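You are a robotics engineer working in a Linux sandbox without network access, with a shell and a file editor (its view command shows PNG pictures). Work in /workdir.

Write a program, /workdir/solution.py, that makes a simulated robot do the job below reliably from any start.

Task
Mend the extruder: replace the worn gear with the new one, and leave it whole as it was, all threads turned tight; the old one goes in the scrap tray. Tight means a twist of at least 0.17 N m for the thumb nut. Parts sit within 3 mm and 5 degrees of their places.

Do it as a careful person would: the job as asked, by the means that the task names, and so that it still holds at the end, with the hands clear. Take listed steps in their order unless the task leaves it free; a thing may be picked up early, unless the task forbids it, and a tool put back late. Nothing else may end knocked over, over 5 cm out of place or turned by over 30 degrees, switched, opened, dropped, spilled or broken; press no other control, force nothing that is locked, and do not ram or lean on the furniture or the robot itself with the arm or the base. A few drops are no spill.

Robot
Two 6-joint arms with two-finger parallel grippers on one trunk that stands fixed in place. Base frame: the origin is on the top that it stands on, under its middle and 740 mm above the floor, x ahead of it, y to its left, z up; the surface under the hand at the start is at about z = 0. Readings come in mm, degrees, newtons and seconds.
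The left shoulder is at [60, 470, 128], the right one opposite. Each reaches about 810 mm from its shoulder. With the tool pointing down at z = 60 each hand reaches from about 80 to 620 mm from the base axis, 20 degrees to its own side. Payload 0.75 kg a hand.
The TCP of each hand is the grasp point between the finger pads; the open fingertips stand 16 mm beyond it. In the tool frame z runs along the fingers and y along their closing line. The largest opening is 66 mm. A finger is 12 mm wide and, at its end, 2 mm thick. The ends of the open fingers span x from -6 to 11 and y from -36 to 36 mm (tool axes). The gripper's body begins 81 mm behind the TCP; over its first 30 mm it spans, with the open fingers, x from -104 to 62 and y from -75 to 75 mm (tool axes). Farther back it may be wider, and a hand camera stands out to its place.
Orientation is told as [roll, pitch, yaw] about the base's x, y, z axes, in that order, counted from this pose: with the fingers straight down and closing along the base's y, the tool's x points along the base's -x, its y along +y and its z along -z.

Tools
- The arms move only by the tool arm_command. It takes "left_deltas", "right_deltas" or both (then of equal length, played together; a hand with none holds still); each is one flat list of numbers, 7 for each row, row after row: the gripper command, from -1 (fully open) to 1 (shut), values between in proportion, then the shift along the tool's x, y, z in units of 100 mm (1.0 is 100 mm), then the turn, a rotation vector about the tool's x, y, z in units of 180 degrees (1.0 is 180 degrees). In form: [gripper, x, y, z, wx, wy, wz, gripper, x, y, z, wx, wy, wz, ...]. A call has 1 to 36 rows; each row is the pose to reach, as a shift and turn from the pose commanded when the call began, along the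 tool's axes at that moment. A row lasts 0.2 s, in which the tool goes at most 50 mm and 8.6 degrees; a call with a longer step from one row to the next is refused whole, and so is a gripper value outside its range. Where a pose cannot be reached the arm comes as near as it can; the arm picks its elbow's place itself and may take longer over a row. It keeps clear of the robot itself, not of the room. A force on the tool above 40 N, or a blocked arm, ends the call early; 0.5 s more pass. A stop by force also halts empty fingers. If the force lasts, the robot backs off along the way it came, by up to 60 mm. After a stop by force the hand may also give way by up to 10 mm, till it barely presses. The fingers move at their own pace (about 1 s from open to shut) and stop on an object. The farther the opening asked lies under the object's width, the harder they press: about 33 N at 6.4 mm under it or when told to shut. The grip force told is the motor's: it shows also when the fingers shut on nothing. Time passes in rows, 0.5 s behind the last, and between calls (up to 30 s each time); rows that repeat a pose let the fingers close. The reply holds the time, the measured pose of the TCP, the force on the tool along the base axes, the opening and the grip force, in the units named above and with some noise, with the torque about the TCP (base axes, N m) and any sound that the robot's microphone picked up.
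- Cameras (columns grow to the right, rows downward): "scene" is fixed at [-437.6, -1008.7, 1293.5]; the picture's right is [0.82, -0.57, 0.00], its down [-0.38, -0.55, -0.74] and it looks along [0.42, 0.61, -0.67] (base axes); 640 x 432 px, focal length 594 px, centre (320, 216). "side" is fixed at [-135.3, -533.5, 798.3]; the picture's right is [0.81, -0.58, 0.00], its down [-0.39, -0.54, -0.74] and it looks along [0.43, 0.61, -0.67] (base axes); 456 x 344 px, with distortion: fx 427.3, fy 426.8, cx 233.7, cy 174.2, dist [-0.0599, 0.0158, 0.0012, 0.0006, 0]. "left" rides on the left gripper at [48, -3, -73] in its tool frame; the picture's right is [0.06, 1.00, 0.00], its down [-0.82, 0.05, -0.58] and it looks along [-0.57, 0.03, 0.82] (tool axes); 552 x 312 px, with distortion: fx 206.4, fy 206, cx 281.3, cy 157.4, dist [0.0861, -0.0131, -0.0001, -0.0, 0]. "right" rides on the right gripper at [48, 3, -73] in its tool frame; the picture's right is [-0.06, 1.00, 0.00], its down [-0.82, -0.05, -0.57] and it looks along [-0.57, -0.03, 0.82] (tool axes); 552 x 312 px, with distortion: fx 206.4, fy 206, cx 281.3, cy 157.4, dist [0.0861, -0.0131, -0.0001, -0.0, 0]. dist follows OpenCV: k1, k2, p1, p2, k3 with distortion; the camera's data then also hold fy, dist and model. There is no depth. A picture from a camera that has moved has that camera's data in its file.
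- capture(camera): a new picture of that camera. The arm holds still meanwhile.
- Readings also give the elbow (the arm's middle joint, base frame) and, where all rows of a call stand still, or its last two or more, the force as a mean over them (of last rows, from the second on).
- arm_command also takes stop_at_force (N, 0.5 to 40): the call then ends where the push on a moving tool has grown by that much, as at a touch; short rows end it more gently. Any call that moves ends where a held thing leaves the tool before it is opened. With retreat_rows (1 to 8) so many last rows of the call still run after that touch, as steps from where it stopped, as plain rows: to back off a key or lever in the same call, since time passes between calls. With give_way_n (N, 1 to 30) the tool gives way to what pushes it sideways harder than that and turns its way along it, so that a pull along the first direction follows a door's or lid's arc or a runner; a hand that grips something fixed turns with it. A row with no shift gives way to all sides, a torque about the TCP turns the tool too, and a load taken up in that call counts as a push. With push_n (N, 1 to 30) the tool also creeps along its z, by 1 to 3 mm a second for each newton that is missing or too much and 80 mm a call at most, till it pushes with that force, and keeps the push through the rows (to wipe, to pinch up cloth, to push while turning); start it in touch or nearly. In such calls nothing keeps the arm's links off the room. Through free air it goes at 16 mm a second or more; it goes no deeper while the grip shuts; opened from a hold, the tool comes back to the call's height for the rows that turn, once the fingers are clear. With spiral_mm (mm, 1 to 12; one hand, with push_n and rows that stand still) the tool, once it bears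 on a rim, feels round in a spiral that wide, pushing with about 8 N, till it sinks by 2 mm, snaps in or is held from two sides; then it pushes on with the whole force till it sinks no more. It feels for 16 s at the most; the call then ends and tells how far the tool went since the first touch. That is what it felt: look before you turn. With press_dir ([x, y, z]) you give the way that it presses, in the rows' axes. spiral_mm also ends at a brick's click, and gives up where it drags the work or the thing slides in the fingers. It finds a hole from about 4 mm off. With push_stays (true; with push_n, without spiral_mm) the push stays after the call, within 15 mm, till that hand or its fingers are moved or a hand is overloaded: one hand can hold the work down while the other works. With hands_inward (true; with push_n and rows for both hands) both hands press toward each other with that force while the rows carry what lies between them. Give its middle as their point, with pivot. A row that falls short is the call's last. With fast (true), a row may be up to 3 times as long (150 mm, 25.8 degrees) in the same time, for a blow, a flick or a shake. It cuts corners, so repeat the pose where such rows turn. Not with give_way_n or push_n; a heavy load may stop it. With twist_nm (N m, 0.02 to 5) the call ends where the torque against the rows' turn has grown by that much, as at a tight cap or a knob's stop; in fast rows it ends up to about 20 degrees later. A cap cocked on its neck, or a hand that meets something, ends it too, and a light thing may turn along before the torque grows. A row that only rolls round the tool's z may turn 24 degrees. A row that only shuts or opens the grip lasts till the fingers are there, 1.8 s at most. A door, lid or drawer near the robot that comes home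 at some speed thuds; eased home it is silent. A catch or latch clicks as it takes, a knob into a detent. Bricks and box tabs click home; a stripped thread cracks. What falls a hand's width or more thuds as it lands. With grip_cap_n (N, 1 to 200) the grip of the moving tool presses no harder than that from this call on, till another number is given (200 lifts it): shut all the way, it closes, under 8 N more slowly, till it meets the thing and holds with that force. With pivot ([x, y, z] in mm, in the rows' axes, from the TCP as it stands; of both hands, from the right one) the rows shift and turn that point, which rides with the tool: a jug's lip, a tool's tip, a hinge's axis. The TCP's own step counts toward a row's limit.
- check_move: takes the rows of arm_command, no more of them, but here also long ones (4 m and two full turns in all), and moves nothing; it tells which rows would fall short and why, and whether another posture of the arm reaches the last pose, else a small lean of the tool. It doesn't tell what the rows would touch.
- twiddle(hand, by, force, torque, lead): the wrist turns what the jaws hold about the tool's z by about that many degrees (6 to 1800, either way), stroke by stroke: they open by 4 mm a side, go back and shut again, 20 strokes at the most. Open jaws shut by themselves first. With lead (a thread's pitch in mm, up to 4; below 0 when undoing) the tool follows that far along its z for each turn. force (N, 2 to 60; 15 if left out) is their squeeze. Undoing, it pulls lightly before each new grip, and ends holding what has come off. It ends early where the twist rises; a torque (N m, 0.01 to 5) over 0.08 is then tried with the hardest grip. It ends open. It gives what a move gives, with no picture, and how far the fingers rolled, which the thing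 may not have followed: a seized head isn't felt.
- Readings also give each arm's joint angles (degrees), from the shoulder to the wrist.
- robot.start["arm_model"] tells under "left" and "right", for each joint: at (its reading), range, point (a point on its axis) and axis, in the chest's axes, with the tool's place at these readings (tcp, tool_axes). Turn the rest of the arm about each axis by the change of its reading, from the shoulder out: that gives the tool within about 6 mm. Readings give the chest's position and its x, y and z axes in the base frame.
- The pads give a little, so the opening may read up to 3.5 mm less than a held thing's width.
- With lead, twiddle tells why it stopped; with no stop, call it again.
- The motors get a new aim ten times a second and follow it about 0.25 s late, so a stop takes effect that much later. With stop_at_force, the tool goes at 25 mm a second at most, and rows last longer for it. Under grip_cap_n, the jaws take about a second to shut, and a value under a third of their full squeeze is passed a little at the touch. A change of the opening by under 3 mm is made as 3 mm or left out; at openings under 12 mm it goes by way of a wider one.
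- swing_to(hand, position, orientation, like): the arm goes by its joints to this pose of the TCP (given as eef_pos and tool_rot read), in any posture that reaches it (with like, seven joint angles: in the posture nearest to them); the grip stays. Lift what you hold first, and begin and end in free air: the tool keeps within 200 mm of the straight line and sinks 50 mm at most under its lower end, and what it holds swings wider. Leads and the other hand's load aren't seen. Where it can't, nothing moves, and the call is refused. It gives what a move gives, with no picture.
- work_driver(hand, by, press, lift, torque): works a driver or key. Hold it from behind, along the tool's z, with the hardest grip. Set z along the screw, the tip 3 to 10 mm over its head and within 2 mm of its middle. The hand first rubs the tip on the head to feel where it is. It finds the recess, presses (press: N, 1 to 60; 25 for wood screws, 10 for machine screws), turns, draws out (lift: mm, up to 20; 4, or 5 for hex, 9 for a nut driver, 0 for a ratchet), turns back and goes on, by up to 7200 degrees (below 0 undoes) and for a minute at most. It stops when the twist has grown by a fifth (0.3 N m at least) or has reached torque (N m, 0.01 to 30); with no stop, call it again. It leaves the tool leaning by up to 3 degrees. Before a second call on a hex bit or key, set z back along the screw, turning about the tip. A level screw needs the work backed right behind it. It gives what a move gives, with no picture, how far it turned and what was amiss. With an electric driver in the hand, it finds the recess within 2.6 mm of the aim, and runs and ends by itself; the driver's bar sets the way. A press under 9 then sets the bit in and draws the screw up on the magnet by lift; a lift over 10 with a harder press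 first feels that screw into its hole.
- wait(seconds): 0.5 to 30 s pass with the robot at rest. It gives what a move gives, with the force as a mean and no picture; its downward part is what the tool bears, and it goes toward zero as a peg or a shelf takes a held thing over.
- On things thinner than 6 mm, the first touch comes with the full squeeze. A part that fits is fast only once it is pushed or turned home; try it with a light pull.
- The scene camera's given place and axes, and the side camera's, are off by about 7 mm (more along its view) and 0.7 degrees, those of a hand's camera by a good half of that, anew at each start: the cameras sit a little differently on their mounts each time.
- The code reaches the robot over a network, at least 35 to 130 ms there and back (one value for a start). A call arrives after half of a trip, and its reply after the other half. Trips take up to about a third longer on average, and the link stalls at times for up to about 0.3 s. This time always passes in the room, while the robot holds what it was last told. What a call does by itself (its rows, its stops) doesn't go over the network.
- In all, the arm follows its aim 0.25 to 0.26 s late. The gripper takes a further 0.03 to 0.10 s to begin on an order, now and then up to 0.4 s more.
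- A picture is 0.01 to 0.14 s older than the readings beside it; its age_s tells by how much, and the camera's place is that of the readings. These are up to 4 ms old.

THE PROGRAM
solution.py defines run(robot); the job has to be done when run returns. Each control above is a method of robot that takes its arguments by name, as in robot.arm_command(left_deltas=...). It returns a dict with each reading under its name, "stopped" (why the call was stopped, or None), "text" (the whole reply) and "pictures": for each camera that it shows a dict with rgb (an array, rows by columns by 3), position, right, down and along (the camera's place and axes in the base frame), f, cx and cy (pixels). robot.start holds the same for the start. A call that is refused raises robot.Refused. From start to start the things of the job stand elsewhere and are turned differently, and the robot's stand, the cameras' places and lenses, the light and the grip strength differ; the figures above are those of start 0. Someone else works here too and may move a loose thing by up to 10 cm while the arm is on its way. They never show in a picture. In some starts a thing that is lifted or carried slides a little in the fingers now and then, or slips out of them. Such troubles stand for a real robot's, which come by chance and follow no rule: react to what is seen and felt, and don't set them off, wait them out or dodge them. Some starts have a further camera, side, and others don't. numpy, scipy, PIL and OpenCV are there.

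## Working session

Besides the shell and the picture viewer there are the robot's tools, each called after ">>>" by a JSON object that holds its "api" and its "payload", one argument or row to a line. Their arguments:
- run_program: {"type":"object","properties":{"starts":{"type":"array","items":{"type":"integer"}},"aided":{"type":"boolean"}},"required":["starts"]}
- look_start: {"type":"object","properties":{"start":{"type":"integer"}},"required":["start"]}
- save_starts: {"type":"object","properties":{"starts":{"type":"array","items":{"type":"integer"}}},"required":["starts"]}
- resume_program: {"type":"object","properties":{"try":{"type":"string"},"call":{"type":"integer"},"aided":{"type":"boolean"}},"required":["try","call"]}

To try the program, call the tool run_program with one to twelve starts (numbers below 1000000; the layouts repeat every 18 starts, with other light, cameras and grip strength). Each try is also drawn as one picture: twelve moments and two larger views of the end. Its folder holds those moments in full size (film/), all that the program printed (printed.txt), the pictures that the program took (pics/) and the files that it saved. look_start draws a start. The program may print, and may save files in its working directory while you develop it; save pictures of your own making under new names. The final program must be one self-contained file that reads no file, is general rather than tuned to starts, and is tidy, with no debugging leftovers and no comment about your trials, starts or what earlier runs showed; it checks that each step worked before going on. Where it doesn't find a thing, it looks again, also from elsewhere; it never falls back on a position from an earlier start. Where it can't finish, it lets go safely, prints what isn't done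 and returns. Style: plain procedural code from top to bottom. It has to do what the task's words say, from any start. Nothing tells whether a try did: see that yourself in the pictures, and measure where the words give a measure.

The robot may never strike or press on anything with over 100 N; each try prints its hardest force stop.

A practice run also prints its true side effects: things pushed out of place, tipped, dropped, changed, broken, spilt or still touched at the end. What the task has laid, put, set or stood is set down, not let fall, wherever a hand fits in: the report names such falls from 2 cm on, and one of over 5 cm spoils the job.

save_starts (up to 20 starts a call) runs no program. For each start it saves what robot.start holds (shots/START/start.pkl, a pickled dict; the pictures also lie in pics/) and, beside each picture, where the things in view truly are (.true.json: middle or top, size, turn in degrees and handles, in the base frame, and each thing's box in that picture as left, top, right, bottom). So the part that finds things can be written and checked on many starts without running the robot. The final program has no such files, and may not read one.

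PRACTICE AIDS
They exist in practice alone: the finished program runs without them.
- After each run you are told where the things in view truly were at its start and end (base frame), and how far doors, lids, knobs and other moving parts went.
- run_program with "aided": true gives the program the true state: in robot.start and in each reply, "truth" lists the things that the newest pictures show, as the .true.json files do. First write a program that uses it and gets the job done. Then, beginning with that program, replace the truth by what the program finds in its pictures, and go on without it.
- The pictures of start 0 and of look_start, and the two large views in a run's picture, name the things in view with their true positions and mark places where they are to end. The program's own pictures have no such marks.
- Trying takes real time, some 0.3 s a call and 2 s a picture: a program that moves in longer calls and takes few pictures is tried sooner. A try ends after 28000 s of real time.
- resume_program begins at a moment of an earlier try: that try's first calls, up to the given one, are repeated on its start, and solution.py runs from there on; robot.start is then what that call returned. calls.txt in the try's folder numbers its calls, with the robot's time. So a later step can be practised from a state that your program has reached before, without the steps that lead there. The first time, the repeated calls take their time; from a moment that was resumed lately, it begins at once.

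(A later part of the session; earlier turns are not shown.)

```bash
cd /workdir && wc -l dev/*.py solution.py && cat dev/build.sh && cat dev/job.py
```

```text
   130 dev/arm.py
    17 dev/avg.py
    30 dev/base.py
     5 dev/blob.py
     2 dev/blob_.py
    36 dev/bundle.py
    32 dev/dbg.py
    60 dev/find.py
    22 dev/fing.py
    70 dev/fing2.py
    32 dev/hooks.py
   550 dev/job.py
    29 dev/kin.py
    12 dev/ld.py
    45 dev/lib4.py
    22 dev/mont.py
    37 dev/parts.py
    15 dev/plot.py
    10 dev/rect.py
    21 dev/rp.py
    11 dev/show.py
    15 dev/t1.py
    15 dev/t10.py
    14 dev/t11.py
     8 dev/t12.py
     9 dev/t13.py
    20 dev/t14.py
    20 dev/t15.py
    20 dev/t16.py
    16 dev/t17.py
     5 dev/t18.py
    20 dev/t19.py
    21 dev/t2.py
    16 dev/t3.py
    16 dev/t4.py
    10 dev/t5.py
     5 dev/t6.py
    25 dev/t7.py
    19 dev/t8.py
    20 dev/t9.py
   315 dev/vis.py
   226 dev/world.py
    28 dev/x1.py
    69 dev/x2.py
    28 dev/x3.py
    65 dev/x4.py
    41 dev/x5.py
     5 dev/x6.py
  1379 solution.py
  3638 total
#!/bin/bash
cd /workdir; cat dev/vis.py dev/kin.py dev/parts.py dev/find.py dev/world.py dev/arm.py dev/hooks.py "$@" > solution.py; python3 -m py_compile solution.py
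# ---------------------------------------------------------------- room for the hands

SHOULDER = {"left": np.array([60.0, 470.0]), "right": np.array([60.0, -470.0])}
REACH = 550.0
SAFE = 132.0
PAD = 3.0

def other(hand):
    return "left" if hand == "right" else "right"

def stretch(hand, T):
    return np.linalg.norm(T[..., :2, 3] - SHOULDER[hand], axis=-1)

def nearest(T):
    return min(SIDE, key=lambda hand: stretch(hand, T))

def hand_for(T):
    """The hand that does most of the work, unless that place is far for it and nearer for the other."""
    main = nearest(pose("extruder"))
    return main if stretch(main, T) < 530 else nearest(T)

def wrist(hand, T):
    """How far the wrist is rolled from its middle when the tool points down."""
    out = T[..., :2, 3] - SHOULDER[hand]
    angle = np.arctan2(-T[..., 1, 0], -T[..., 0, 0]) - np.arctan2(out[..., 1], out[..., 0])
    return (np.degrees(angle) + 180) % 360 - 180

def heights(skip):
    """How high things stand over each cell of the table."""
    H = S.leaflet.copy()
    for place, radius, height in (((0, 0), 50, 70), ((0, 0), 32, 900), (SHOULDER["left"], 115, 300),
                                  (SHOULDER["right"], 115, 300)):
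        H = np.maximum(H, height * (np.linalg.norm(GRID - place, axis=2) < radius))
    for name, thing in S.thing.items():
        if name not in skip and thing.state in ("loose", "fitted", "perched"):
            T = pose(name)
            xy = (GRID - T[:2, 3]) @ T[:2, :2]
            for s in thing.shape:
                H = np.maximum(H, (T[2, 3] + s["z"][1]) * inside(s, xy))
    return H.astype(np.float32)

def widened(H, mm):
    size = 2 * int(round(mm / CELL)) + 1
    return cv2.dilate(H, cv2.getStructuringElement(cv2.MORPH_ELLIPSE, (size, size)))

def hand_points(opening):
    """Points on the fingers, the camera and the underside of the gripper's body."""
    box = lambda x0, x1, y, up: [(a, b, TIP - up) for a in np.linspace(x0, x1, int((x1 - x0) / 12) + 2)
                                 for b in np.linspace(-y, y, int(y / 6) + 2)]
    points = box(-104, 62, 75, 97) + box(30, 65, 25, 76)
    for up in (0, 15, 30, 45, 60, 80):
        points += box(-3 - 0.4 * up, 10 + 0.2 * up, opening / 2 + 3 + 0.5 * up, up)
    return np.array(points)

def underside(name):
    rim = np.vstack([outline(s, np.array([0, 0, 500.0]), 8)[0] for s in S.thing[name].shape]) * [1, 1, 0]
    return np.vstack([rim, rim / 2])

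def placed(poses, points):
    return np.einsum("nij,kj->nki", poses[:, :3, :3], points) + poses[:, None, :3, 3]

def room(poses, points, H):
    """For each pose of the tool, by how many mm its points clear all that stands."""
    P, clear = placed(poses, points), np.zeros(len(poses))
    for margin in (4, 9, 15, 22, 30):
        wide = widened(H, margin)[cell(P[..., :2])]
        clear[((wide == 0) | (P[..., 2] > wide + min(margin, 12))).all(1)] = margin
    return clear

def free_spot(hand, name, shared):
    """A place on the table for the held part; a shared one is in reach of both hands."""
    part = S.thing[name]
    level = flat(0, 0, 0, heading(inv(part.hold)))
    hold = inv(upright(*inv(part.hold)[:2, 3], part.tip, 0))
    xy = GRID[::5, ::5].reshape(-1, 2)
    xy = xy[(xy[:, 0] > 95) & (np.abs(np.linalg.norm(xy - SHOULDER[hand], axis=1) - 370) < REACH - 370)]
    tools = np.array([upright(0, 0, part.tip, yaw) for yaw in range(0, 360, 30)])[None].repeat(len(xy), 0)
    tools[..., :2, 3] = xy[:, None]
    tools = tools.reshape(-1, 4, 4)
    both = stretch(other(hand), tools) < REACH
    cost = np.linalg.norm(tools[:, :2, 3] - home(name)[:2, 3], axis=1) + 0.4 * np.abs(wrist(hand, tools))
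    cost += 2 * np.maximum(stretch(hand, tools) - 470, 0) + 3 * np.maximum(170 - np.hypot(*tools[:, :2, 3].T), 0)
    cost += 1000 * (np.abs(wrist(hand, tools)) > 140)
    cost += 1000 * ~both + 2 * np.maximum(stretch(other(hand), tools) - 500, 0) if shared else 120 * both
    order = np.argsort(cost)[:6000]
    points = np.vstack([hand_points(part.opening), carry(hold @ inv(level), underside(name))])
    clear = room(tools[order], points, heights([name]))
    best = np.argmin(cost[order] + 15 * (30 - clear) + 2000 * (clear == 0))
    log('   spot', name, tools[order[best]][:2, 3], 'wrist', wrist(hand, tools[order[best]]), 'clear', clear[best], 'cost', cost[order[best]])
    return tools[order[best]] @ hold @ inv(level)

def grip(name, yaw):
    """The tool's pose on a part. The thin cover is taken deeper where there is room under it."""
    part = S.thing[name]
    tip = -3.5 if name == "cover" and part.state != "loose" else part.tip
    return pose(name) @ upright(0, 0, tip, yaw) @ flat(-PAD if part.period else 0, 0, 0)

def grip_yaw(hand, name):
    part = S.thing[name]
    yaws = np.array(part.yaws if part.period or part.state != "loose" else range(0, 360, 15))
    tools = np.array([grip(name, yaw) for yaw in yaws])
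    cost = np.abs(wrist(hand, tools)) + 1000 * (np.abs(wrist(hand, tools)) > 165)
    if part.state == "loose":
        cost += 10 * (30 - room(tools, hand_points(part.opening), heights([name, tray_under(pose(name))])))
        if part.period:
            cost += np.abs(wrist(hand, home(name) @ inv(pose(name)) @ tools))
    return yaws[cost.argmin()]

# ---------------------------------------------------------------- moving about and looking

def travel(hand, T):
    """Go to a pose over all that stands. A held part is carried no higher than it must."""
    name, A = held_by(hand), tool(hand)
    g = gap(A, T)
    if np.hypot(*g[:2]) < 10 and abs(g[5]) < 15:
        return move(hand, T, 12)
    g[5] = (heading(T) - heading(A) + 180) % 360 - 180
    g[5] += 360 * round((wrist(hand, T) - wrist(hand, A) - g[5]) / 360)
    t = np.linspace(0, 1, int(max(np.hypot(*g[:2]) / 5, abs(g[5]) / 4)) + 2)
    lean_from, lean_to = (flat(0, 0, 0, -heading(B)) @ frame(B[:3, :3]) for B in (A, T))
    at = lambda k: flat(*(A[:3, 3] + k * g[:3]), heading(A) + k * g[5]) @ part_way(lean_from, gap(lean_from, lean_to), k)
    path = np.array([at(k) for k in t])
    points = hand_points(width(hand))
    if name:
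        points = np.vstack([points, carry(S.thing[name].hold, underside(name))])
    P = placed(path, points)
    under = np.clip(widened(heights([name]), 16)[cell(P[..., :2])], 18, 220)
    z = path[:, 2, 3] + (under + 20 - P[..., 2]).max(1)
    z = z if name else np.maximum(z, np.maximum(path[:, 2, 3], SAFE + TIP))
    rise(hand, z[0] - 8)
    z[0], z[-1] = max(z[0], tool(hand)[2, 3]), max(z[-1], T[2, 3])
    z = (z - 12 * np.abs(np.arange(len(z))[:, None] - np.arange(len(z)))).max(1)
    rise(hand, z[0] - 14)
    steps = np.hypot(np.hypot(*g[:2]) * t[1], np.diff(z)) / (12 if name else 30)
    rows = np.r_[0, np.cumsum(np.maximum(steps, abs(g[5]) * t[1] / 7.5))]
    ks = np.r_[np.interp(np.linspace(0, rows[-1], int(rows[-1]) + 2), rows, t), 1]
    play(hand, [aim_for(hand, raised(at(k), np.interp(k, t, z) - at(k)[2, 3])) for k in ks])
    if z[-1] > T[2, 3] + 3:
        move(hand, T, 12 if name else 18)

def rest(hand):
    T = upright(250, 330 * SIDE[hand], 250, 0)
    if np.linalg.norm(gap(tool(hand), T)[:3]) > 30:
        travel(hand, T)

def hover(hand, xy, tip_z, yaw, back):
    """Look at a place from some mm behind it, or from as near as reach and room allow."""
    rest(other(hand))
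    out = xy - back * spin([0, 0, yaw])[:2, 0] - SHOULDER[hand]
    far = np.clip(np.linalg.norm(out), 190, np.sqrt(595 ** 2 - (tip_z + 88) ** 2))
    tools = np.array([upright(*(SHOULDER[hand] + unit(out) * (far - k)), tip_z, yaw) for k in range(0, 200, 20)])
    tools[:, 0, 3] = np.maximum(tools[:, 0, 3], 130)
    T = tools[np.argmax(room(tools, hand_points(66), heights([])) >= 22)]
    travel(hand, T @ flat(0, 0, 0, wrist(hand, T) - np.clip(wrist(hand, T), -160, 160)))
    return look(hand)

def fixed_views(pictures):
    return [(make_view(pictures[name]), camera_frame(pictures[name])) for name in S.fixed]

def overview():
    """Fresh pictures from the fixed cameras, with the arms out of the way."""
    for hand in SIDE:
        rest(hand)
    return fixed_views({name: S.robot.capture(camera=name)["pictures"][name] for name in S.fixed})

def views_for(hand, name):
    """Hand pictures that may show a thing: where it was, where the fixed cameras suggest, then all over."""
    back = 20 if name == "extruder" else 65 if "tray" in name else 35
    if S.thing[name].state != "unseen":
        xy = pose(name)[:2, 3]
        yaw = yaw_of(pose(name)) + 90 if name == "extruder" else 0
        yaw += 180 * (abs(wrist(hand, upright(*xy, 0, yaw))) > 140)
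        for turn in (0, 80, -80, 180):
            yield hover(hand, xy, 175, yaw + turn, back)
    found = [item for view, cam in overview() for item in guesses(view, cam, name)]
    for score, T in sorted(found, key=lambda item: -item[0])[:3]:
        if score > 0.2:
            yield hover(hand_for(T), T[:2, 3], 150, 0, back)
    for hand, side in SIDE.items():
        for x, y in ((250, 330), (220, 180), (220, 30)):
            for yaw in (0, -90, 90):
                yield hover(hand, np.array([x, y * side]), 200, yaw, 0)

def find(name):
    """Make sure by a hand's camera where a thing stands, searching farther and farther afield."""
    thing = S.thing[name]
    for view in views_for(hand_for(pose(name)), name):
        if thing.state == "lost" and name != "extruder":
            observe(view, "extruder")
            if gauge(view, name, np.arange(0, thing.entry + 3, 4)):
                break
            thing.state = "lost"
        if thing.state == "loose" and not thing.doubted and observe(view, name) or search(view, name):
            break
    else:
        raise Again(f"the {name} is nowhere to be seen")
    thing.doubted = False

def make_sure(name):
    """Find the extruder and this thing again if there is reason to doubt their places."""
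    for n in ("extruder", name):
        if S.thing[n].doubted or S.thing[n].state in ("unseen", "lost"):
            for hand in SIDE:
                if not held_by(hand) and S.thing[n].state == "lost":
                    open_to(hand, min(width(hand) + 25, 66))
            find(n)

def survey():
    """Find the extruder and the trays roughly, then the extruder well."""
    S.fixed = [name for name in ("scene", "side") if name in S.robot.start["pictures"]]
    for hand in SIDE:
        rise(hand, 235, 25)
    views = overview() + fixed_views(S.robot.start["pictures"])
    for name in ("extruder", "scrap tray", "spares tray"):
        score, T = max((item for view, cam in views for item in guesses(view, cam, name)), key=lambda item: item[0])
        log('   rough', name, score, T[:2, 3], yaw_of(T))
        if score > 0.25:
            lay(name, T, 20, 6)
        S.thing[name].doubted = True
    find("extruder")
    hand = hand_for(pose("extruder"))
    for turn in (45, 90):
        view = hover(hand, pose("extruder")[:2, 3], SAFE, yaw_of(pose("extruder")) + turn, 0)
        confirm(view, "extruder")
    slopes_seen = []
    for view, cam in views:
        score, T = guesses(view, cam, "extruder")[0]
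        T = min((T, T @ flat(0, 0, 0, 180)), key=lambda A: abs(gap(A, pose("extruder"))[5]))
        error = gap(T, pose("extruder"))[:2]
        if score > 0.25 and np.linalg.norm(error) < 80:
            slopes_seen.append(leaflet_heights(view, frame(p=[*error, 0]) @ cam))
    S.leaflet = max(slopes_seen, key=np.sum, default=S.leaflet)
    for name in ("scrap tray", "spares tray"):
        make_sure(name)
    lay("new gear", pose("spares tray"), 25, 5, TRAY_FLOOR)
    S.thing["new gear"].doubted = True

# ---------------------------------------------------------------- taking and setting down

def confirm(view, name, surely=False):
    """Give the step up if a picture shows that a thing is no longer in its place."""
    if held_by(view["hand"]):
        observe_held(view, held_by(view["hand"]))
    seen = observe(view, name)
    if seen is False or surely and not seen:
        S.thing[name].doubted = True
        raise Again(f"the {name} is not where it was")

def reach_for(hand, name):
    """Bring the open fingers round a part, looking on the way."""
    part = S.thing[name]
    subject = name if part.state == "loose" else "extruder"
    over = part.entry + 12 if subject == "extruder" else part.shape[-1]["z"][1] - part.tip + 18
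    rest(other(hand))
    yaw = grip_yaw(hand, name)
    S.arm[hand].grip = 1 - part.opening / 33
    travel(hand, raised(grip(name, yaw), over + (20 if subject == "extruder" else 45)))
    confirm(look(hand), subject, True)
    move(hand, raised(grip(name, yaw), over), 10)
    confirm(look(hand), subject)
    settle(hand, raised(grip(name, yaw), over - 5), 1.5, 3)
    confirm(look(hand), subject)
    shift(hand, gap(tool(hand), grip(name, yaw))[2] + 3)
    confirm(look(hand), subject)
    settle(hand, grip(name, yaw), 0.8, 0.7)
    if np.abs(gap(tool(hand), grip(name, yaw))[:3]).max() > 2.5:
        S.thing[subject].doubted = True
        raise Again(f"the fingers can't get round the {name}")

def shut_on(hand, name):
    part = S.thing[name]
    open_to(hand, 0)
    if abs(width(hand) - part.width) > 2.5:
        open_to(hand, part.opening)
        lay(name, pose(name), 10, 10)
        part.state = "lost"
        raise Again(f"the fingers didn't shut on the {name} as they should")

def lift(hand, name):
    """Draw the gripped part straight up, off the table or its pins."""
    part, start = S.thing[name], tool(hand)[2, 3]
    hold = inv(tool(hand)) @ pose(name)
    square = round(heading(inv(hold)) / 90) * 90 if part.period else heading(inv(hold))
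    pinned, part.state = part.state != "loose", hand
    part.gripped = part.hold = frame(upright(0, 0, 0, square)[:3, :3].T, hold[:3, 3] * [1, 0, 1])
    if pinned:
        loosen(S.thing["extruder"].slots, [1, 1, 1])
        draw_off(hand, name)
    rise(hand, max(start + 18, tool(hand)[2, 3] + 6), 5)
    observe_held(look(hand), name)

def draw_off(hand, name):
    """Raise the held part till it is off its pins, but let go rather than lift the extruder by it."""
    part = S.thing[name]
    for _ in range(8):
        missing = part.entry + 3 - off_home(name)[2]
        if missing < 0:
            return
        shift(hand, min(missing + 3, 6 if "nut" in name else 15), 2.5)
        if S.now[hand + "_wrist_force"][2] < (-11.5 if "nut" in name else -15):
            break
    move(hand, tool(hand), 5)
    let_go(hand, name, "perched")
    raise Again(f"the {name} doesn't come off")

def let_go(hand, name, state):
    """Open the fingers on a part that sits on its pins."""
    part = S.thing[name]
    part.play = flat(0, 0, max(off_home(name)[2], 0))
    part.state = state
    open_to(hand, part.opening)

def take(hand, name):
    reach_for(hand, name)
    shut_on(hand, name)
    lift(hand, name)

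def set_down(hand, name, T):
    """Lower the held part till it touches, let go and see that it lies there."""
    part = S.thing[name]
    over = lambda: min(pose(name)[2, 3], tips(hand)[2]) - T[2, 3]
    travel(hand, raised(T @ inv(part.hold), 38))
    observe_held(look(hand), name)
    move(hand, raised(T @ inv(part.hold), 18), 10)
    settle(hand, raised(T @ inv(part.hold), 8), 2.5, 2, 4)
    for _ in range(4):
        shift(hand, -over() - 10, 3, stop_at_force=3)
        if over() < 2:
            break
    log('   down', pose(name)[:3, 3])
    lay(name, pose(name), 2, 3, T[2, 3])
    open_to(hand, part.opening)
    rise(hand, tool(hand)[2, 3] + 50, 8)
    part.doubted = not observe(look(hand), name)
    make_sure(name)

def fetch(hand, name):
    """Get a part into this hand, by way of the other and the table if it is out of reach."""
    part = S.thing[name]
    if part.state not in SIDE:
        take(hand if stretch(hand, pose(name)) < REACH else nearest(pose(name)), name)
    if part.state == other(hand):
        set_down(other(hand), name, free_spot(other(hand), name, True))
        take(hand, name)

# ---------------------------------------------------------------- the thumb nuts

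STROKE = 270.0
STROKE_RISE = 0.6
THREAD = 5.2

def grip_nut(hand, name, roll_to):
    """Open, wind the wrist back, see how high the nut stands and shut on it squarely. Tells that height."""
    part = S.thing[name]
    open_to(hand, part.opening)
    roll(hand, wrist(hand, tool(hand)) - roll_to)
    view = look(hand)
    confirm(view, "extruder")
    gauge(view, name, [part.play[2, 3]])
    height = float(np.clip(part.play[2, 3], 0, THREAD + 1))
    part.play = flat(0, 0, height)
    settle(hand, home(name) @ upright(0, 0, max(height + 1.5, 4), heading(inv(home(name)) @ tool(hand))), 0.8, 1, 5)
    shut_on(hand, name)
    loosen(S.thing["extruder"].slots, [0.7, 0.7, 0.5])
    return height

def unscrew(hand, name):
    part = S.thing[name]
    reach_for(hand, name)
    counted = part.play[2, 3]
    for _ in range(18):
        height = grip_nut(hand, name, -STROKE / 2)
        roll(hand, -STROKE, STROKE_RISE)
        counted += STROKE_RISE
        part.play = flat(0, 0, min(height + STROKE_RISE, THREAD))
        if counted > THREAD + 0.7 and height > THREAD - 1.6:
            part.play = flat(0, 0, THREAD)
            return lift(hand, name)
    raise Again(f"the {name} doesn't come loose")

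def twist_home(hand, name):
    """Turn the gripped nut on by small steps. Tells the greatest torque with which it resisted."""
    felt = []
    while len(felt) < 5 and max(felt, default=0) < 0.27:
        roll(hand, 3.5)
        felt.append(S.robot.wait(seconds=1.0)[hand + "_moment"][2])
    log('   felt', felt)
    return max(felt)

def tighten(hand, name):
    """Run a nut that sits on its stud down, then turn it till it resists well above what is asked."""
    part, best = S.thing[name], 0
    for _ in range(16):
        height = grip_nut(hand, name, STROKE / 2)
        part.play = flat(0, 0, max(height - STROKE_RISE, 0))
        if roll(hand, STROKE, -STROKE_RISE, 22 if height > 1.6 else 9, twist_nm=0.15)["stopped"]:
            for tries in (1, 2, 3, 4):
                grip_nut(hand, name, STROKE / 2)
                torque = twist_home(hand, name)
                best = max(best, torque)
                if torque < 0.12:
                    break
                if torque > 0.26 or tries == 4 and best > 0.22:
                    return open_to(hand, part.opening)
    raise Again(f"the {name} doesn't get tight")

# ---------------------------------------------------------------- fitting parts

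def off_home(name):
    return carry(inv(home(name)), pose(name)[:3, 3])

def tooth_phase(view, name):
    """Where the teeth of the held gear lie, in degrees of its own frame."""
    angles = np.radians(np.arange(0, 360, 1.0))
    rim = np.c_[22.6 * np.cos(angles), 22.6 * np.sin(angles), np.full(360, 8.0)]
    uv = pixels(view["pic"], plane(carry(inv(camera(view["hand"])) @ pose(name), rim)))[None]
    light, shown = sample(view["log"], uv)[0].mean(1), sample(view["free"], uv)[0] > 0.99
    light = light - gaussian_filter1d(light, 5, mode="wrap")
    wave = (light * np.exp(30j * angles))[shown].sum()
    log('   phase', np.degrees(np.angle(wave)) / 30, abs(wave) / np.abs(light[shown]).sum())
    return np.degrees(np.angle(wave)) / 30

def feel_down(hand, name, goal):
    """Lower the held part in small steps. Tells whether it got onto all its pins."""
    stalls = 0
    while off_home(name)[2] > S.thing[name].deep and stalls < 4:
        height = off_home(name)[2]
        coax(hand, goal(height - 1.5))
        stalls = stalls + 1 if off_home(name)[2] > height - 0.3 else 0
        log('   at', off_home(name))
    return stalls < 4

def insert(hand, name):
    """Bring the held part over its pins, down to its seat, and let go."""
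    part, turn = S.thing[name], 0.0
    goal = lambda height: raised(home(name), height) @ flat(0, 0, 0, turn) @ inv(part.hold)
    if not part.period:
        yaw = min(part.yaws, key=lambda a: abs(wrist(hand, home(name) @ upright(0, 0, 0, a))))
        turn = yaw - heading(inv(part.hold))
    rest(other(hand))
    travel(hand, goal(part.entry + 22))
    view = look(hand)
    confirm(view, "extruder")
    if name == "new gear":
        turn += (6 - tooth_phase(view, name) - turn + 6) % 12 - 6
    settle(hand, goal(part.entry + 7), 1, 1.5, 5)
    confirm(look(hand), "extruder")
    settle(hand, goal(part.entry + 2), 0.5, 0.8, 8)
    confirm(look(hand), "extruder")
    on_stud = lambda: "nut" in name and off_home(name)[2] < 9
    if not feel_down(hand, name, goal) and not on_stud() and name != "knob":
        log('   stalled', off_home(name)); snap(hand)
        if name == "new gear" and off_home(name)[2] < 11:
            play(hand, [S.arm[hand].aim @ flat(0, 0, 0, a) for a in (2, 4, 6, 4, 2, 0, -2, -4, -6, -4, -2, 0)], push_n=2)
        else:
            press(hand, 6, spiral_mm=3)
    for newtons in (20, 28) if name == "knob" else (2,) if "nut" in name else (4, 8):
        if not on_stud() and (off_home(name)[2] > 1.5 or newtons in (4, 20)):
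            press(hand, newtons)
    loosen(S.thing["extruder"].slots, [1, 1, 1])
    log('   seat', off_home(name))
    if off_home(name)[2] > 2.5 and not on_stud():
        draw_off(hand, name)
        raise Again(f"the {name} doesn't go down to its seat")
    let_go(hand, name, "perched")
    if "nut" in name:
        part.play = flat(0, 0, THREAD)

def inspect(hand, name):
    """Look whether a part that was let go sits in its place."""
    part = S.thing[name]
    rise(hand, SAFE + TIP - 8, 8)
    open_to(hand, 66)
    view = look(hand)
    confirm(view, "extruder")
    if not gauge(view, name, [0]) and not gauge(view, name, np.arange(0, part.entry + 3, 4)):
        lay(name, home(name), 30, 30)
        part.state = "lost"
        raise Again(f"the {name} is not to be seen in its place")
    if part.play[2, 3] > 2 or np.abs(turn_of(part.play)).max() > 3.5:
        raise Again(f"the {name} doesn't sit right")
    part.state, part.play = "fitted", flat(*part.play[:2, 3], 0) if part.period else np.eye(4)

# ---------------------------------------------------------------- the job

def take_off(name):
    part = S.thing[name]
    make_sure(name)
    if part.state in ("fitted", "perched"):
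        (unscrew if "nut" in name else take)(hand_for(home(name)), name)
    if part.state in SIDE:
        set_down(part.state, name, free_spot(part.state, name, False))

def scrap(name):
    part, hand = S.thing[name], nearest(pose("scrap tray"))
    make_sure(name)
    if part.state != "loose" or tray_under(pose(name)) != "scrap tray":
        fetch(hand, name)
        T = flat(*pose("scrap tray")[:2, 3], TRAY_FLOOR, -heading(inv(part.hold)))
        set_down(hand, name, T)
    if tray_under(pose(name)) != "scrap tray":
        raise Again(f"the {name} is not in the scrap tray")

def put_on(name):
    part, hand = S.thing[name], hand_for(home(name))
    make_sure(name)
    if part.state == "perched" and "nut" in name:
        reach_for(hand, name)
    elif part.state != "perched" or part.play[2, 3] > 2 or np.abs(turn_of(part.play)).max() > 3.5:
        fetch(hand, name)
        insert(hand, name)
    elif np.linalg.norm(gap(tool(hand), home(name))[:2]) > 30:
        hover(hand, home(name)[:2, 3], SAFE, yaw_of(home(name)) + 90, 0)
    if "nut" in name:
        tighten(hand, name)
    inspect(hand, name)

def clear_hands():
    for hand in SIDE:
        if held_by(hand):
            set_down(hand, held_by(hand), free_spot(hand, held_by(hand), False))
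        rest(hand)

def attempt(step, *what, tries=8):
    for k in range(tries):
        try:
            for hand in SIDE:
                if S.arm[hand].grip > 0.99 and not held_by(hand):
                    open_to(hand, width(hand) + 12)
            step(*what)
            checkpoint((step.__name__ + "_" + "".join(what)).replace(" ", ""))
            return
        except Again as trouble:
            log('!!', trouble)
            checkpoint(f"again_{int(S.now['time'])}")
            if k == tries - 1:
                raise

def run(robot):
    begin(robot)
    try:
        attempt(survey)
        for name in ("knob", "nut A", "nut B", "cover", "lever"):
            attempt(take_off, name)
        attempt(scrap, "worn gear")
        for name in ("new gear", "lever", "cover", "nut A", "nut B", "knob"):
            attempt(put_on, name)
    except Again as trouble:
        print("Not done:", trouble)
    attempt(clear_hands)
```

```bash
cd /workdir && cat dev/arm.py dev/hooks.py dev/world.py
```

```text
# ---------------------------------------------------------------- the arms

TIP = 16.3
STIFF = np.array([1e9, 4.0, 4.0, 1e9, 2.5, 1e9])
PLAY = np.array([0.15, 0.35, 0.28, 0.1, 0.14, 0.1])

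    """A step didn't work and may be tried anew."""

def width(hand):
    return S.now[hand + "_width"]

def held_by(hand):
    return next((name for name, thing in S.thing.items() if thing.state == hand), None)

def command(hand, rows, end, **options):
    """One call of the arm. It notices a part that has left the fingers, and a stop that wasn't asked for."""
    reply = S.robot.arm_command(**{hand + "_deltas": [float(v) for v in rows]}, **options)
    S.now.update(reply)
    read_joints()
    reply["short"] = "out of reach" in reply["text"]
    yielded = reply["stopped"] or reply["short"] or "push_n" in options
    S.arm[hand].aim = read_tool(S.now, hand) if yielded else end
    trace(hand, options, reply)
    name = held_by(hand)
    if name and width(hand) < S.thing[name].width - 4:
        lay(name, pose(name), 30, 30)
        S.thing[name].state = "lost"
        raise Again(f"the {name} slipped out of the fingers")
    if reply["stopped"] and not options:
        S.thing["extruder"].doubted = True
        raise Again(f"the {hand} hand was stopped on its way")
    return reply

def part_way(A, g, t):
    return frame(spin(g[3:] * t) @ A[:3, :3], A[:3, 3] + g[:3] * t)

def play(hand, poses, **options):
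    """Run rows through poses given as the arm reads them."""
    arm, path = S.arm[hand], []
    for A, B in zip([arm.aim, *poses], poses):
        g = gap(A, B)
        n = int(max(np.linalg.norm(g[:3]) / 45, np.linalg.norm(g[3:]) / 8.4)) + 1
        path += [part_way(A, g, k / n) for k in range(1, n + 1)]
    for k in range(0, len(path), 36):
        rows = []
        for T in path[k:k + 36]:
            D = inv(arm.aim) @ T
            rows += [arm.grip, *(D[:3, 3] / 100), *(turn_of(D) / 180)]
        reply = command(hand, rows, T, **options)
        if reply["stopped"] or reply["short"]:
            break
    return reply

def joints_for(hand, T):
    """The joint readings at which the tool truly stands at T."""
    arm = S.arm[hand]
    return solve(arm.model, S.chest + S.x[arm.slots[6:9]], T, arm.q + bias(hand)) - bias(hand)

def aim_for(hand, T):
    return chain(S.arm[hand].model, S.chest, joints_for(hand, T))[0]

def move(hand, T, mm):
    """Go straight to a true pose nearby, by so many mm a row."""
    aim = S.arm[hand].aim
    g = gap(aim, aim_for(hand, T))
    n = int(np.linalg.norm(g[:3]) / mm) + 1
    return play(hand, [part_way(aim, g, min(k, n) / n) for k in range(1, n + 2)])

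def shift(hand, up, mm=5.0, **options):
    """Raise or lower the aim."""
    aim, n = S.arm[hand].aim, int(abs(up) / mm) + 1
    return play(hand, [raised(aim, up * min(k, n) / n) for k in range(1, n + 2)], **options)

def rise(hand, z, mm=10.0):
    """Go straight up till the tool is truly that high."""
    for _ in range(3):
        if tool(hand)[2, 3] < z - 1:
            shift(hand, z + 4 - tool(hand)[2, 3], mm)

def roll(hand, by, up=0.0, step=22.0, **options):
    """Turn about the tool's axis; above zero is the way that tightens."""
    arm, n = S.arm[hand], int(abs(by) / step) + 1
    rows = [v for t in np.arange(1, n + 1) / n for v in (arm.grip, 0, 0, -up * t / 100, 0, 0, by * t / 180)]
    return command(hand, rows, arm.aim @ flat(0, 0, -up, by), **options)

def lag(hand):
    """How far each motor's aim lies ahead of its joint, from the torque that it tells."""
    J = chain(S.arm[hand].model, S.chest, S.arm[hand].q)[1]
    F = np.array(S.now[hand + "_wrist_force"])
    M = np.array(S.now[hand + "_moment"]) + np.cross([0, 0, 0.2], F)
    return -(np.degrees(J[:3]).T @ F / 1000 + J[3:].T @ M) / STIFF

def coax(hand, T):
    """One step toward T, with each joint's aim led by what its friction takes."""
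    arm, g = S.arm[hand], gap(tool(hand), T)
    g[:3] *= min(1, 10 / (np.linalg.norm(g[:3]) + 1e-9))
    weight = np.array([1, 1, 0.6, 0.8, 0.8, 1.0])
    A = chain(arm.model, S.chest, arm.q + bias(hand))[1] * weight[:, None]
    want = np.linalg.solve(A.T @ A + np.diag([0.3, 1.5, 1.0, 0.1, 0.1, 0.01]), A.T @ (weight * g))
    ahead = np.where(STIFF < 10, PLAY * np.clip(want / 0.08, -1, 1) - lag(hand), 0)
    aimed = solve(arm.model, S.chest, arm.aim, arm.q)
    return play(hand, [chain(arm.model, S.chest, aimed + want + 0.7 * ahead)[0]] * 3)

def settle(hand, T, across=0.5, along=1.0, tries=10):
    """Work the joints through their friction till the tool stands at T."""
    for _ in range(tries):
        g = gap(tool(hand), T)
        if np.hypot(*g[:2]) < across and abs(g[2]) < along and np.abs(g[3:]).max() < 0.8:
            break
        coax(hand, T)

def open_to(hand, mm):
    arm = S.arm[hand]
    arm.grip = float(np.clip(1 - mm / 33.0, -1, 1))
    play(hand, [arm.aim])

def press(hand, newtons, **options):
    return play(hand, [S.arm[hand].aim] * 8, push_n=newtons, **options)

def upright(x, y, tip_z, yaw):
    """The tool pointing down with its fingertips there."""
    return flat(x, y, tip_z + TIP, yaw) @ frame(DOWN)

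def tips(hand):
    return carry(tool(hand), [0, 0, TIP])

def heading(T):
    """The yaw of a tool that points down."""
    return yaw_of(T @ frame(DOWN))
import pickle as _pk, base64 as _b64, zlib as _zl
_n = [0]; _log = []; _truth = {}
np.set_printoptions(suppress=True, linewidth=220, precision=1)
def log(*a):
    if not _log: _log.append(open('log.txt', 'w'))
    print(*a, file=_log[0], flush=True)
def trace(hand, kw, r):
    t = tips(hand)
    if S.thing['extruder'].state == 'loose': t = carry(inv(pose('extruder')), t)
    extra = [l for l in r['text'].split('\n') if not l.startswith(('left_', 'right_', 'time', 'chest', 'left joints', 'right joints'))]
    log(f"{r['time']:.1f} {hand[0]}", t, 'F', np.array(r[hand + '_wrist_force']), 'Mz', r[hand + '_moment'][2], 'q6 %.0f' % S.arm[hand].q[5], 'w', r[hand + '_width'], kw or '', r['stopped'] or '', extra or '')
def _state():
    return {k: v for k, v in vars(S).items() if k not in ('robot', 'now')}, {k: v for k, v in S.now.items() if k not in ('pictures', 'arm_model')}
def note(view, name, fit, ok, prior):
    if 'k' not in view:
        _n[0] += 1; view['k'] = _n[0]; view['fits'] = []; view['state'] = _pk.dumps(_state())
    d = change(prior, fit['T'], middle(name)) if name in S.thing else np.zeros(6)
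    log(f"  v{view['k']} {name} {'ok' if ok else 'NO'} good {fit['good']:.2f} n {fit['count']} sur {fit.get('surprise', 0):.1f} d", d)
    view['fits'].append({k: (v if k != 'e' else dict(P=v['P'])) for k, v in fit.items() if k in ('T', 'e', 'hit', 'good', 'count')})
    h = view['hand']
    _pk.dump(dict(tag=name, hand=h, pic=view['pic'], mount=S.arm[h].mount if h in S.arm else None, width=width(h) if h in S.arm else 0, fits=view['fits'], state=view['state']), open(f"v{view['k']:03d}.pkl", 'wb'))
def snap(hand, tag='snap'):
    v = look(hand); note(v, tag, dict(T=np.eye(4), good=0, count=0), True, np.eye(4)); return v
def checkpoint(label):
    log('==', label, S.now['time']); _pk.dump(_state(), open(f'state_{label}.pkl', 'wb'))
def restore(robot, blob):
    a, now = _pk.loads(_zl.decompress(_b64.b64decode(blob))); vars(S).update(a); S.robot = robot; S.now = dict(now); S.now.update(robot.start); read_joints()
def truth(hand='scene'):
    r = S.robot.capture(camera=hand)
    out = {t['name'] + ('2' if t['name'] == 'thumb nut' and sum(u['name'] == 'thumb nut' for u in r['truth'][:i]) else ''): t for i, t in enumerate(r.get('truth', [])) if 'centre' in t}
    log('   truth', [(n, t['centre'], t['yaw'], t['tilt']) for n, t in out.items() if 'leaflet' not in n and 'tray' not in n])
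    return out
# ---------------------------------------------------------------- what is known
# One Kalman filter holds the errors of each arm's readings (joint offsets, a shift of its base, a turn of its
# camera) and the place and yaw of each thing that stands on the table.

from types import SimpleNamespace
S = SimpleNamespace()
SIDE = {"left": 1, "right": -1}
ARM_DOUBT = [0.8, 0.4, 0.4, 2.0, 2.2, 2.6, 4.5, 2.0, 1.0, 0.3, 0.3, 0.3]

def begin(robot):
    start = robot.start
    S.robot, S.now, S.chest, S.arm, S.thing = robot, dict(start), np.array(start["chest position"]), {}, {}
    for k, hand in enumerate(SIDE):
        pic, aim = start["pictures"][hand], read_tool(start, hand)
        mount, _ = fit_mount([(pic, start[hand + "_width"])], inv(aim) @ camera_frame(pic))
        S.arm[hand] = SimpleNamespace(model=start["arm_model"][hand], mount=mount, aim=aim, grip=-1.0, q=None,
                                      slots=np.arange(12) + 12 * k)
    for k, (name, kind) in enumerate(KINDS.items()):
        state = "fitted" if "home" in kind and name != "new gear" else "unseen"
        S.thing[name] = SimpleNamespace(**kind, state=state, floor=0.0, play=np.eye(4), doubted=False,
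                                        slots=np.arange(3) + 24 + 3 * k)
    S.leaflet = np.zeros(GRID.shape[:2], np.float32)
    S.x = np.zeros(24 + 3 * len(KINDS))
    S.P = np.diag(np.r_[ARM_DOUBT, ARM_DOUBT, np.ones(3 * len(KINDS))] ** 2)
    read_joints()

def read_joints():
    for hand, arm in S.arm.items():
        q = solve(arm.model, S.chest, read_tool(S.now, hand), np.array(S.now[hand + "_joint angles"])[JOINTS])
        if arm.q is not None:
            moved = np.minimum(np.abs(q - arm.q), 30)
            loosen(arm.slots[:9], np.sqrt(np.r_[moved * [1, 1, 1, 4, 4, 2] * 1e-4, [0.001 * moved[:3].sum()] * 3]))
        arm.q = q

def loosen(slots, by):
    S.P[slots, slots] += np.square(by)

def bias(hand):
    return S.x[S.arm[hand].slots[:6]]

def tool(hand, x=None):
    """Where the tool truly is, as far as the looks tell."""
    arm = S.arm[hand]
    error = (S.x if x is None else x)[arm.slots]
    return chain(arm.model, S.chest + error[6:9], arm.q + error[:6])[0]

def camera(hand, x=None):
    arm = S.arm[hand]
    return tool(hand, x) @ frame(spin((S.x if x is None else x)[arm.slots[9:]])) @ arm.mount

def pose(name, x=None):
    thing = S.thing[name]
    if thing.state in ("fitted", "perched"):
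        return home(name, x) @ thing.play
    if thing.state in SIDE:
        return tool(thing.state, x) @ thing.hold
    a, b, yaw = (S.x if x is None else x)[thing.slots]
    return flat(a, b, thing.floor, yaw)

def home(name, x=None):
    return pose("extruder", x) @ flat(*S.thing[name].home)

def yaw_of(T):
    return np.degrees(np.arctan2(T[1, 0], T[0, 0]))

def lay(name, T, mm, degrees, floor=0.0):
    """Take a thing to lie about there, whatever was known of it."""
    thing = S.thing[name]
    thing.state, thing.floor = "loose", floor
    S.x[thing.slots] = *T[:2, 3], yaw_of(T)
    S.P[thing.slots], S.P[:, thing.slots] = 0, 0
    loosen(thing.slots, [mm, mm, degrees])

def shape_of(name):
    """A thing's slabs; the extruder's include those of its fitted parts."""
    if name != "extruder":
        return S.thing[name].shape
    shape = list(FRAME)
    for part in S.thing.values():
        if part.state == "fitted":
            x, y, z = part.home + part.play[:3, 3]
            shape += [dict(s, c=s["c"] + [x, y], z=(s["z"][0] + z, s["z"][1] + z),
                           holes=[(a + x, b + y, r) for a, b, r in s["holes"]],
                           edges=s["edges"] and s["tone"] not in ("brown", "hole", "black")) for s in part.shape]
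    return shape

def in_view(view, name):
    """The bodies as the camera should see them, the named one first. Of other trays only the floors count."""
    back = inv(camera(view["hand"]))
    bodies = [(shape_of(name), back @ pose(name))]
    for n, thing in S.thing.items():
        if n != name and thing.state not in ("fitted", "unseen", "lost"):
            floor = [dict(thing.shape[0], z=(TRAY_FLOOR - 1, TRAY_FLOOR - 1))]
            bodies.append((floor if "tray" in n else shape_of(n), back @ pose(n)))
    return bodies

def look(hand):
    pic = S.robot.capture(camera=hand)["pictures"][hand]
    return dict(make_view(pic, S.arm[hand].mount, S.now[hand + "_width"]), hand=hand)

def middle(name):
    return np.array([0, 0, 70.0 if name == "extruder" else S.thing[name].shape[0]["z"][1]])

def model_doubt(name, T):
    """What a fit of this thing may be off by, however well its edges agree."""
    eye = inv(T)[:3, 3] - middle(name)
    size, C = S.thing[name].size, np.zeros((6, 6))
    C[:3, :3] = 0.12 ** 2 * np.eye(3) + np.outer(eye, eye) * (0.12 / size) ** 2
    C[3:, 3:] = np.diag(np.square([200 / size ** 2, 200 / size ** 2, 4 / size]))
    return C

def slopes(hand, name, x):
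    """A thing as the camera should see it, and how that changes with each entry of the filter."""
    seen = lambda y: inv(camera(hand, y)) @ pose(name, y)
    T, H = seen(x), np.zeros((6, len(x)))
    for k in np.r_[S.arm[hand].slots, S.thing[name].slots]:
        H[:, k] = change(T, seen(x + 0.01 * (np.arange(len(x)) == k)), middle(name)) / 0.01
    return T, H

def merit(fit):
    return fit["good"] * fit["count"]

def best_fit(view, name, prior, doubt, starts):
    """Fit a thing from one start after another, till its edges agree well."""
    (shape, _), *others = in_view(view, name)
    best = None
    for T in starts:
        fit = fit_body(view, [(shape, T)] + others, prior, doubt, middle(name))
        best = fit if best is None or merit(fit) > merit(best) else best
        if best["good"] > 0.8 and best["count"] >= 12:
            break
    best["ok"] = best["good"] > 0.55 and best["count"] >= 12 and best["surprise"] < 7
    note(view, name, best, best["ok"], prior)
    return best

def match(view, name):
    """Fit a thing that stands on the table to a picture, starting from where it should be."""
    centre = middle(name)
    T, H = slopes(view["hand"], name, S.x)
    C = H @ S.P @ H.T + model_doubt(name, T)
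    blur = np.sqrt(np.trace(C[:3, :3])) * view["pic"]["f"] / np.linalg.norm(carry(T, centre))
    if blur <= 2:
        return best_fit(view, name, T, C, [T])
    (shape, _), *others = in_view(view, name)
    turn = min(int(np.sqrt(C[5, 5]) * 0.8), 6) if S.thing[name].period else 0
    tilts = [(0, 0), (3, 0), (-3, 0), (0, 3), (0, -3)] if C[3, 3] + C[4, 4] > 2 and turn else [(0, 0)]
    starts = (seek_body(view, [(shape, nudge(T, np.r_[0, 0, 0, tilt, 0], centre))] + others,
                        int(min(2.5 * blur + 4, 50)), 3 * np.arange(-turn, turn + 1), centre) for tilt in tilts)
    return best_fit(view, name, T, C, starts)

def observe(view, name):
    """Learn from a picture of a thing. True if it is there, False if it plainly isn't, else None."""
    fit, x = match(view, name), S.x
    if not fit["ok"]:
        return False if fit["edges"] >= 20 and (fit["good"] < 0.35 or fit["surprise"] >= 7) else None
    for _ in range(2):
        T, H = slopes(view["hand"], name, x)
        noise = model_doubt(name, T)
        K = S.P @ H.T @ np.linalg.inv(H @ S.P @ H.T + noise)
        x = S.x + K @ (change(T, fit["T"], middle(name)) + H @ (x - S.x))
    keep = np.eye(len(x)) - K @ H
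    S.x, S.P = x, keep @ S.P @ keep.T + K @ (noise + fit["doubt"]) @ K.T
    return True

def observe_held(view, name):
    """See how a part lies in the fingers, where it may have slid or swung. Tells whether it was seen."""
    hand, part = view["hand"], S.thing[name]
    back = inv(camera(hand)) @ tool(hand)
    A = np.kron(np.eye(2), part.gripped[:3, :3])
    doubt = A.T @ np.diag(np.square([0.8, 0.3, 3.0, 0.4, 2.0, 0.6])) @ A
    starts = [back @ frame(p=[0, 0, slide]) @ part.hold for slide in (0, 4, 8, -4)]
    fit = best_fit(view, name, back @ part.gripped, doubt, starts)
    if fit["ok"]:
        part.hold = inv(back) @ fit["T"]
    log('   hold', part.hold[:3, 3] - part.gripped[:3, 3], turn_of(part.hold @ inv(part.gripped)))
    return fit["ok"]

def gauge(view, name, heights):
    """See how a part sits on its pins, at about one of these heights. Tells whether it was seen there."""
    part, T = S.thing[name], inv(camera(view["hand"])) @ home(name)
    tilt = 0.5 if "nut" in name else 2.5
    doubt = np.diag(np.square([0.6, 0.6, 2.0 + np.ptp(heights), tilt, tilt, 1.0]))
    part.state = "perched"
    fit = best_fit(view, name, T @ flat(0, 0, np.mean(heights)), doubt, [T @ flat(0, 0, z) for z in heights])
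    if fit["ok"]:
        part.play = inv(T) @ fit["T"]
    log('   play', part.play[:3, 3], turn_of(part.play))
    return fit["ok"]

def tray_under(T):
    """The tray in which this place lies, if any."""
    for name in ("scrap tray", "spares tray"):
        if S.thing[name].state == "loose" and np.abs(carry(inv(pose(name)), T[:3, 3])[:2]).max() < 78:
            return name

def guesses(view, cam, name):
    """Poses of a thing that the colours in a picture suggest, with their scores."""
    thing = S.thing[name]
    if name == "extruder":
        cover = S.thing["cover"]
        if cover.state != "fitted":
            return spots(view, cam, FRAME[:1], 0, 180)
        return [(score, T @ inv(flat(*cover.home))) for score, T in spots(view, cam, cover.shape, 80, 180)]
    if "tray" in name:
        return spots(view, cam, thing.shape, 0, thing.period)
    found, others = [], [n for n, t in S.thing.items() if n != name and t.state == "loose" and "tray" not in n]
    for score, T in spots(view, cam, thing.shape, 0, thing.period, 6):
        if all(np.linalg.norm(gap(T, pose(n))[:2]) > 15 for n in others) and S.leaflet[cell(T[:2, 3])] < 20:
            found.append((score + 0.3, raised(T, TRAY_FLOOR)) if tray_under(T) else (score, T))
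    return sorted(found, key=lambda item: -item[0])

def search(view, name):
    """Look for a thing in the whole of a hand's picture."""
    thing = S.thing[name]
    before, best, place = (S.x.copy(), S.P.copy(), thing.state, thing.floor), 0, None
    for score, T in guesses(view, camera(view["hand"]), name)[:3]:
        for turn in (0, 180) if thing.period == 360 else (0,):
            if score > 0.2:
                lay(name, T @ flat(0, 0, 0, turn), 8, 5, T[2, 3])
                fit = match(view, name)
                if fit["ok"] and merit(fit) > best and fit["good"] > 0.65:
                    best, place = merit(fit), pose(name)
    S.x, S.P, thing.state, thing.floor = before
    if best:
        lay(name, place, 8, 5, place[2, 3])
    return bool(best and observe(view, name))
```

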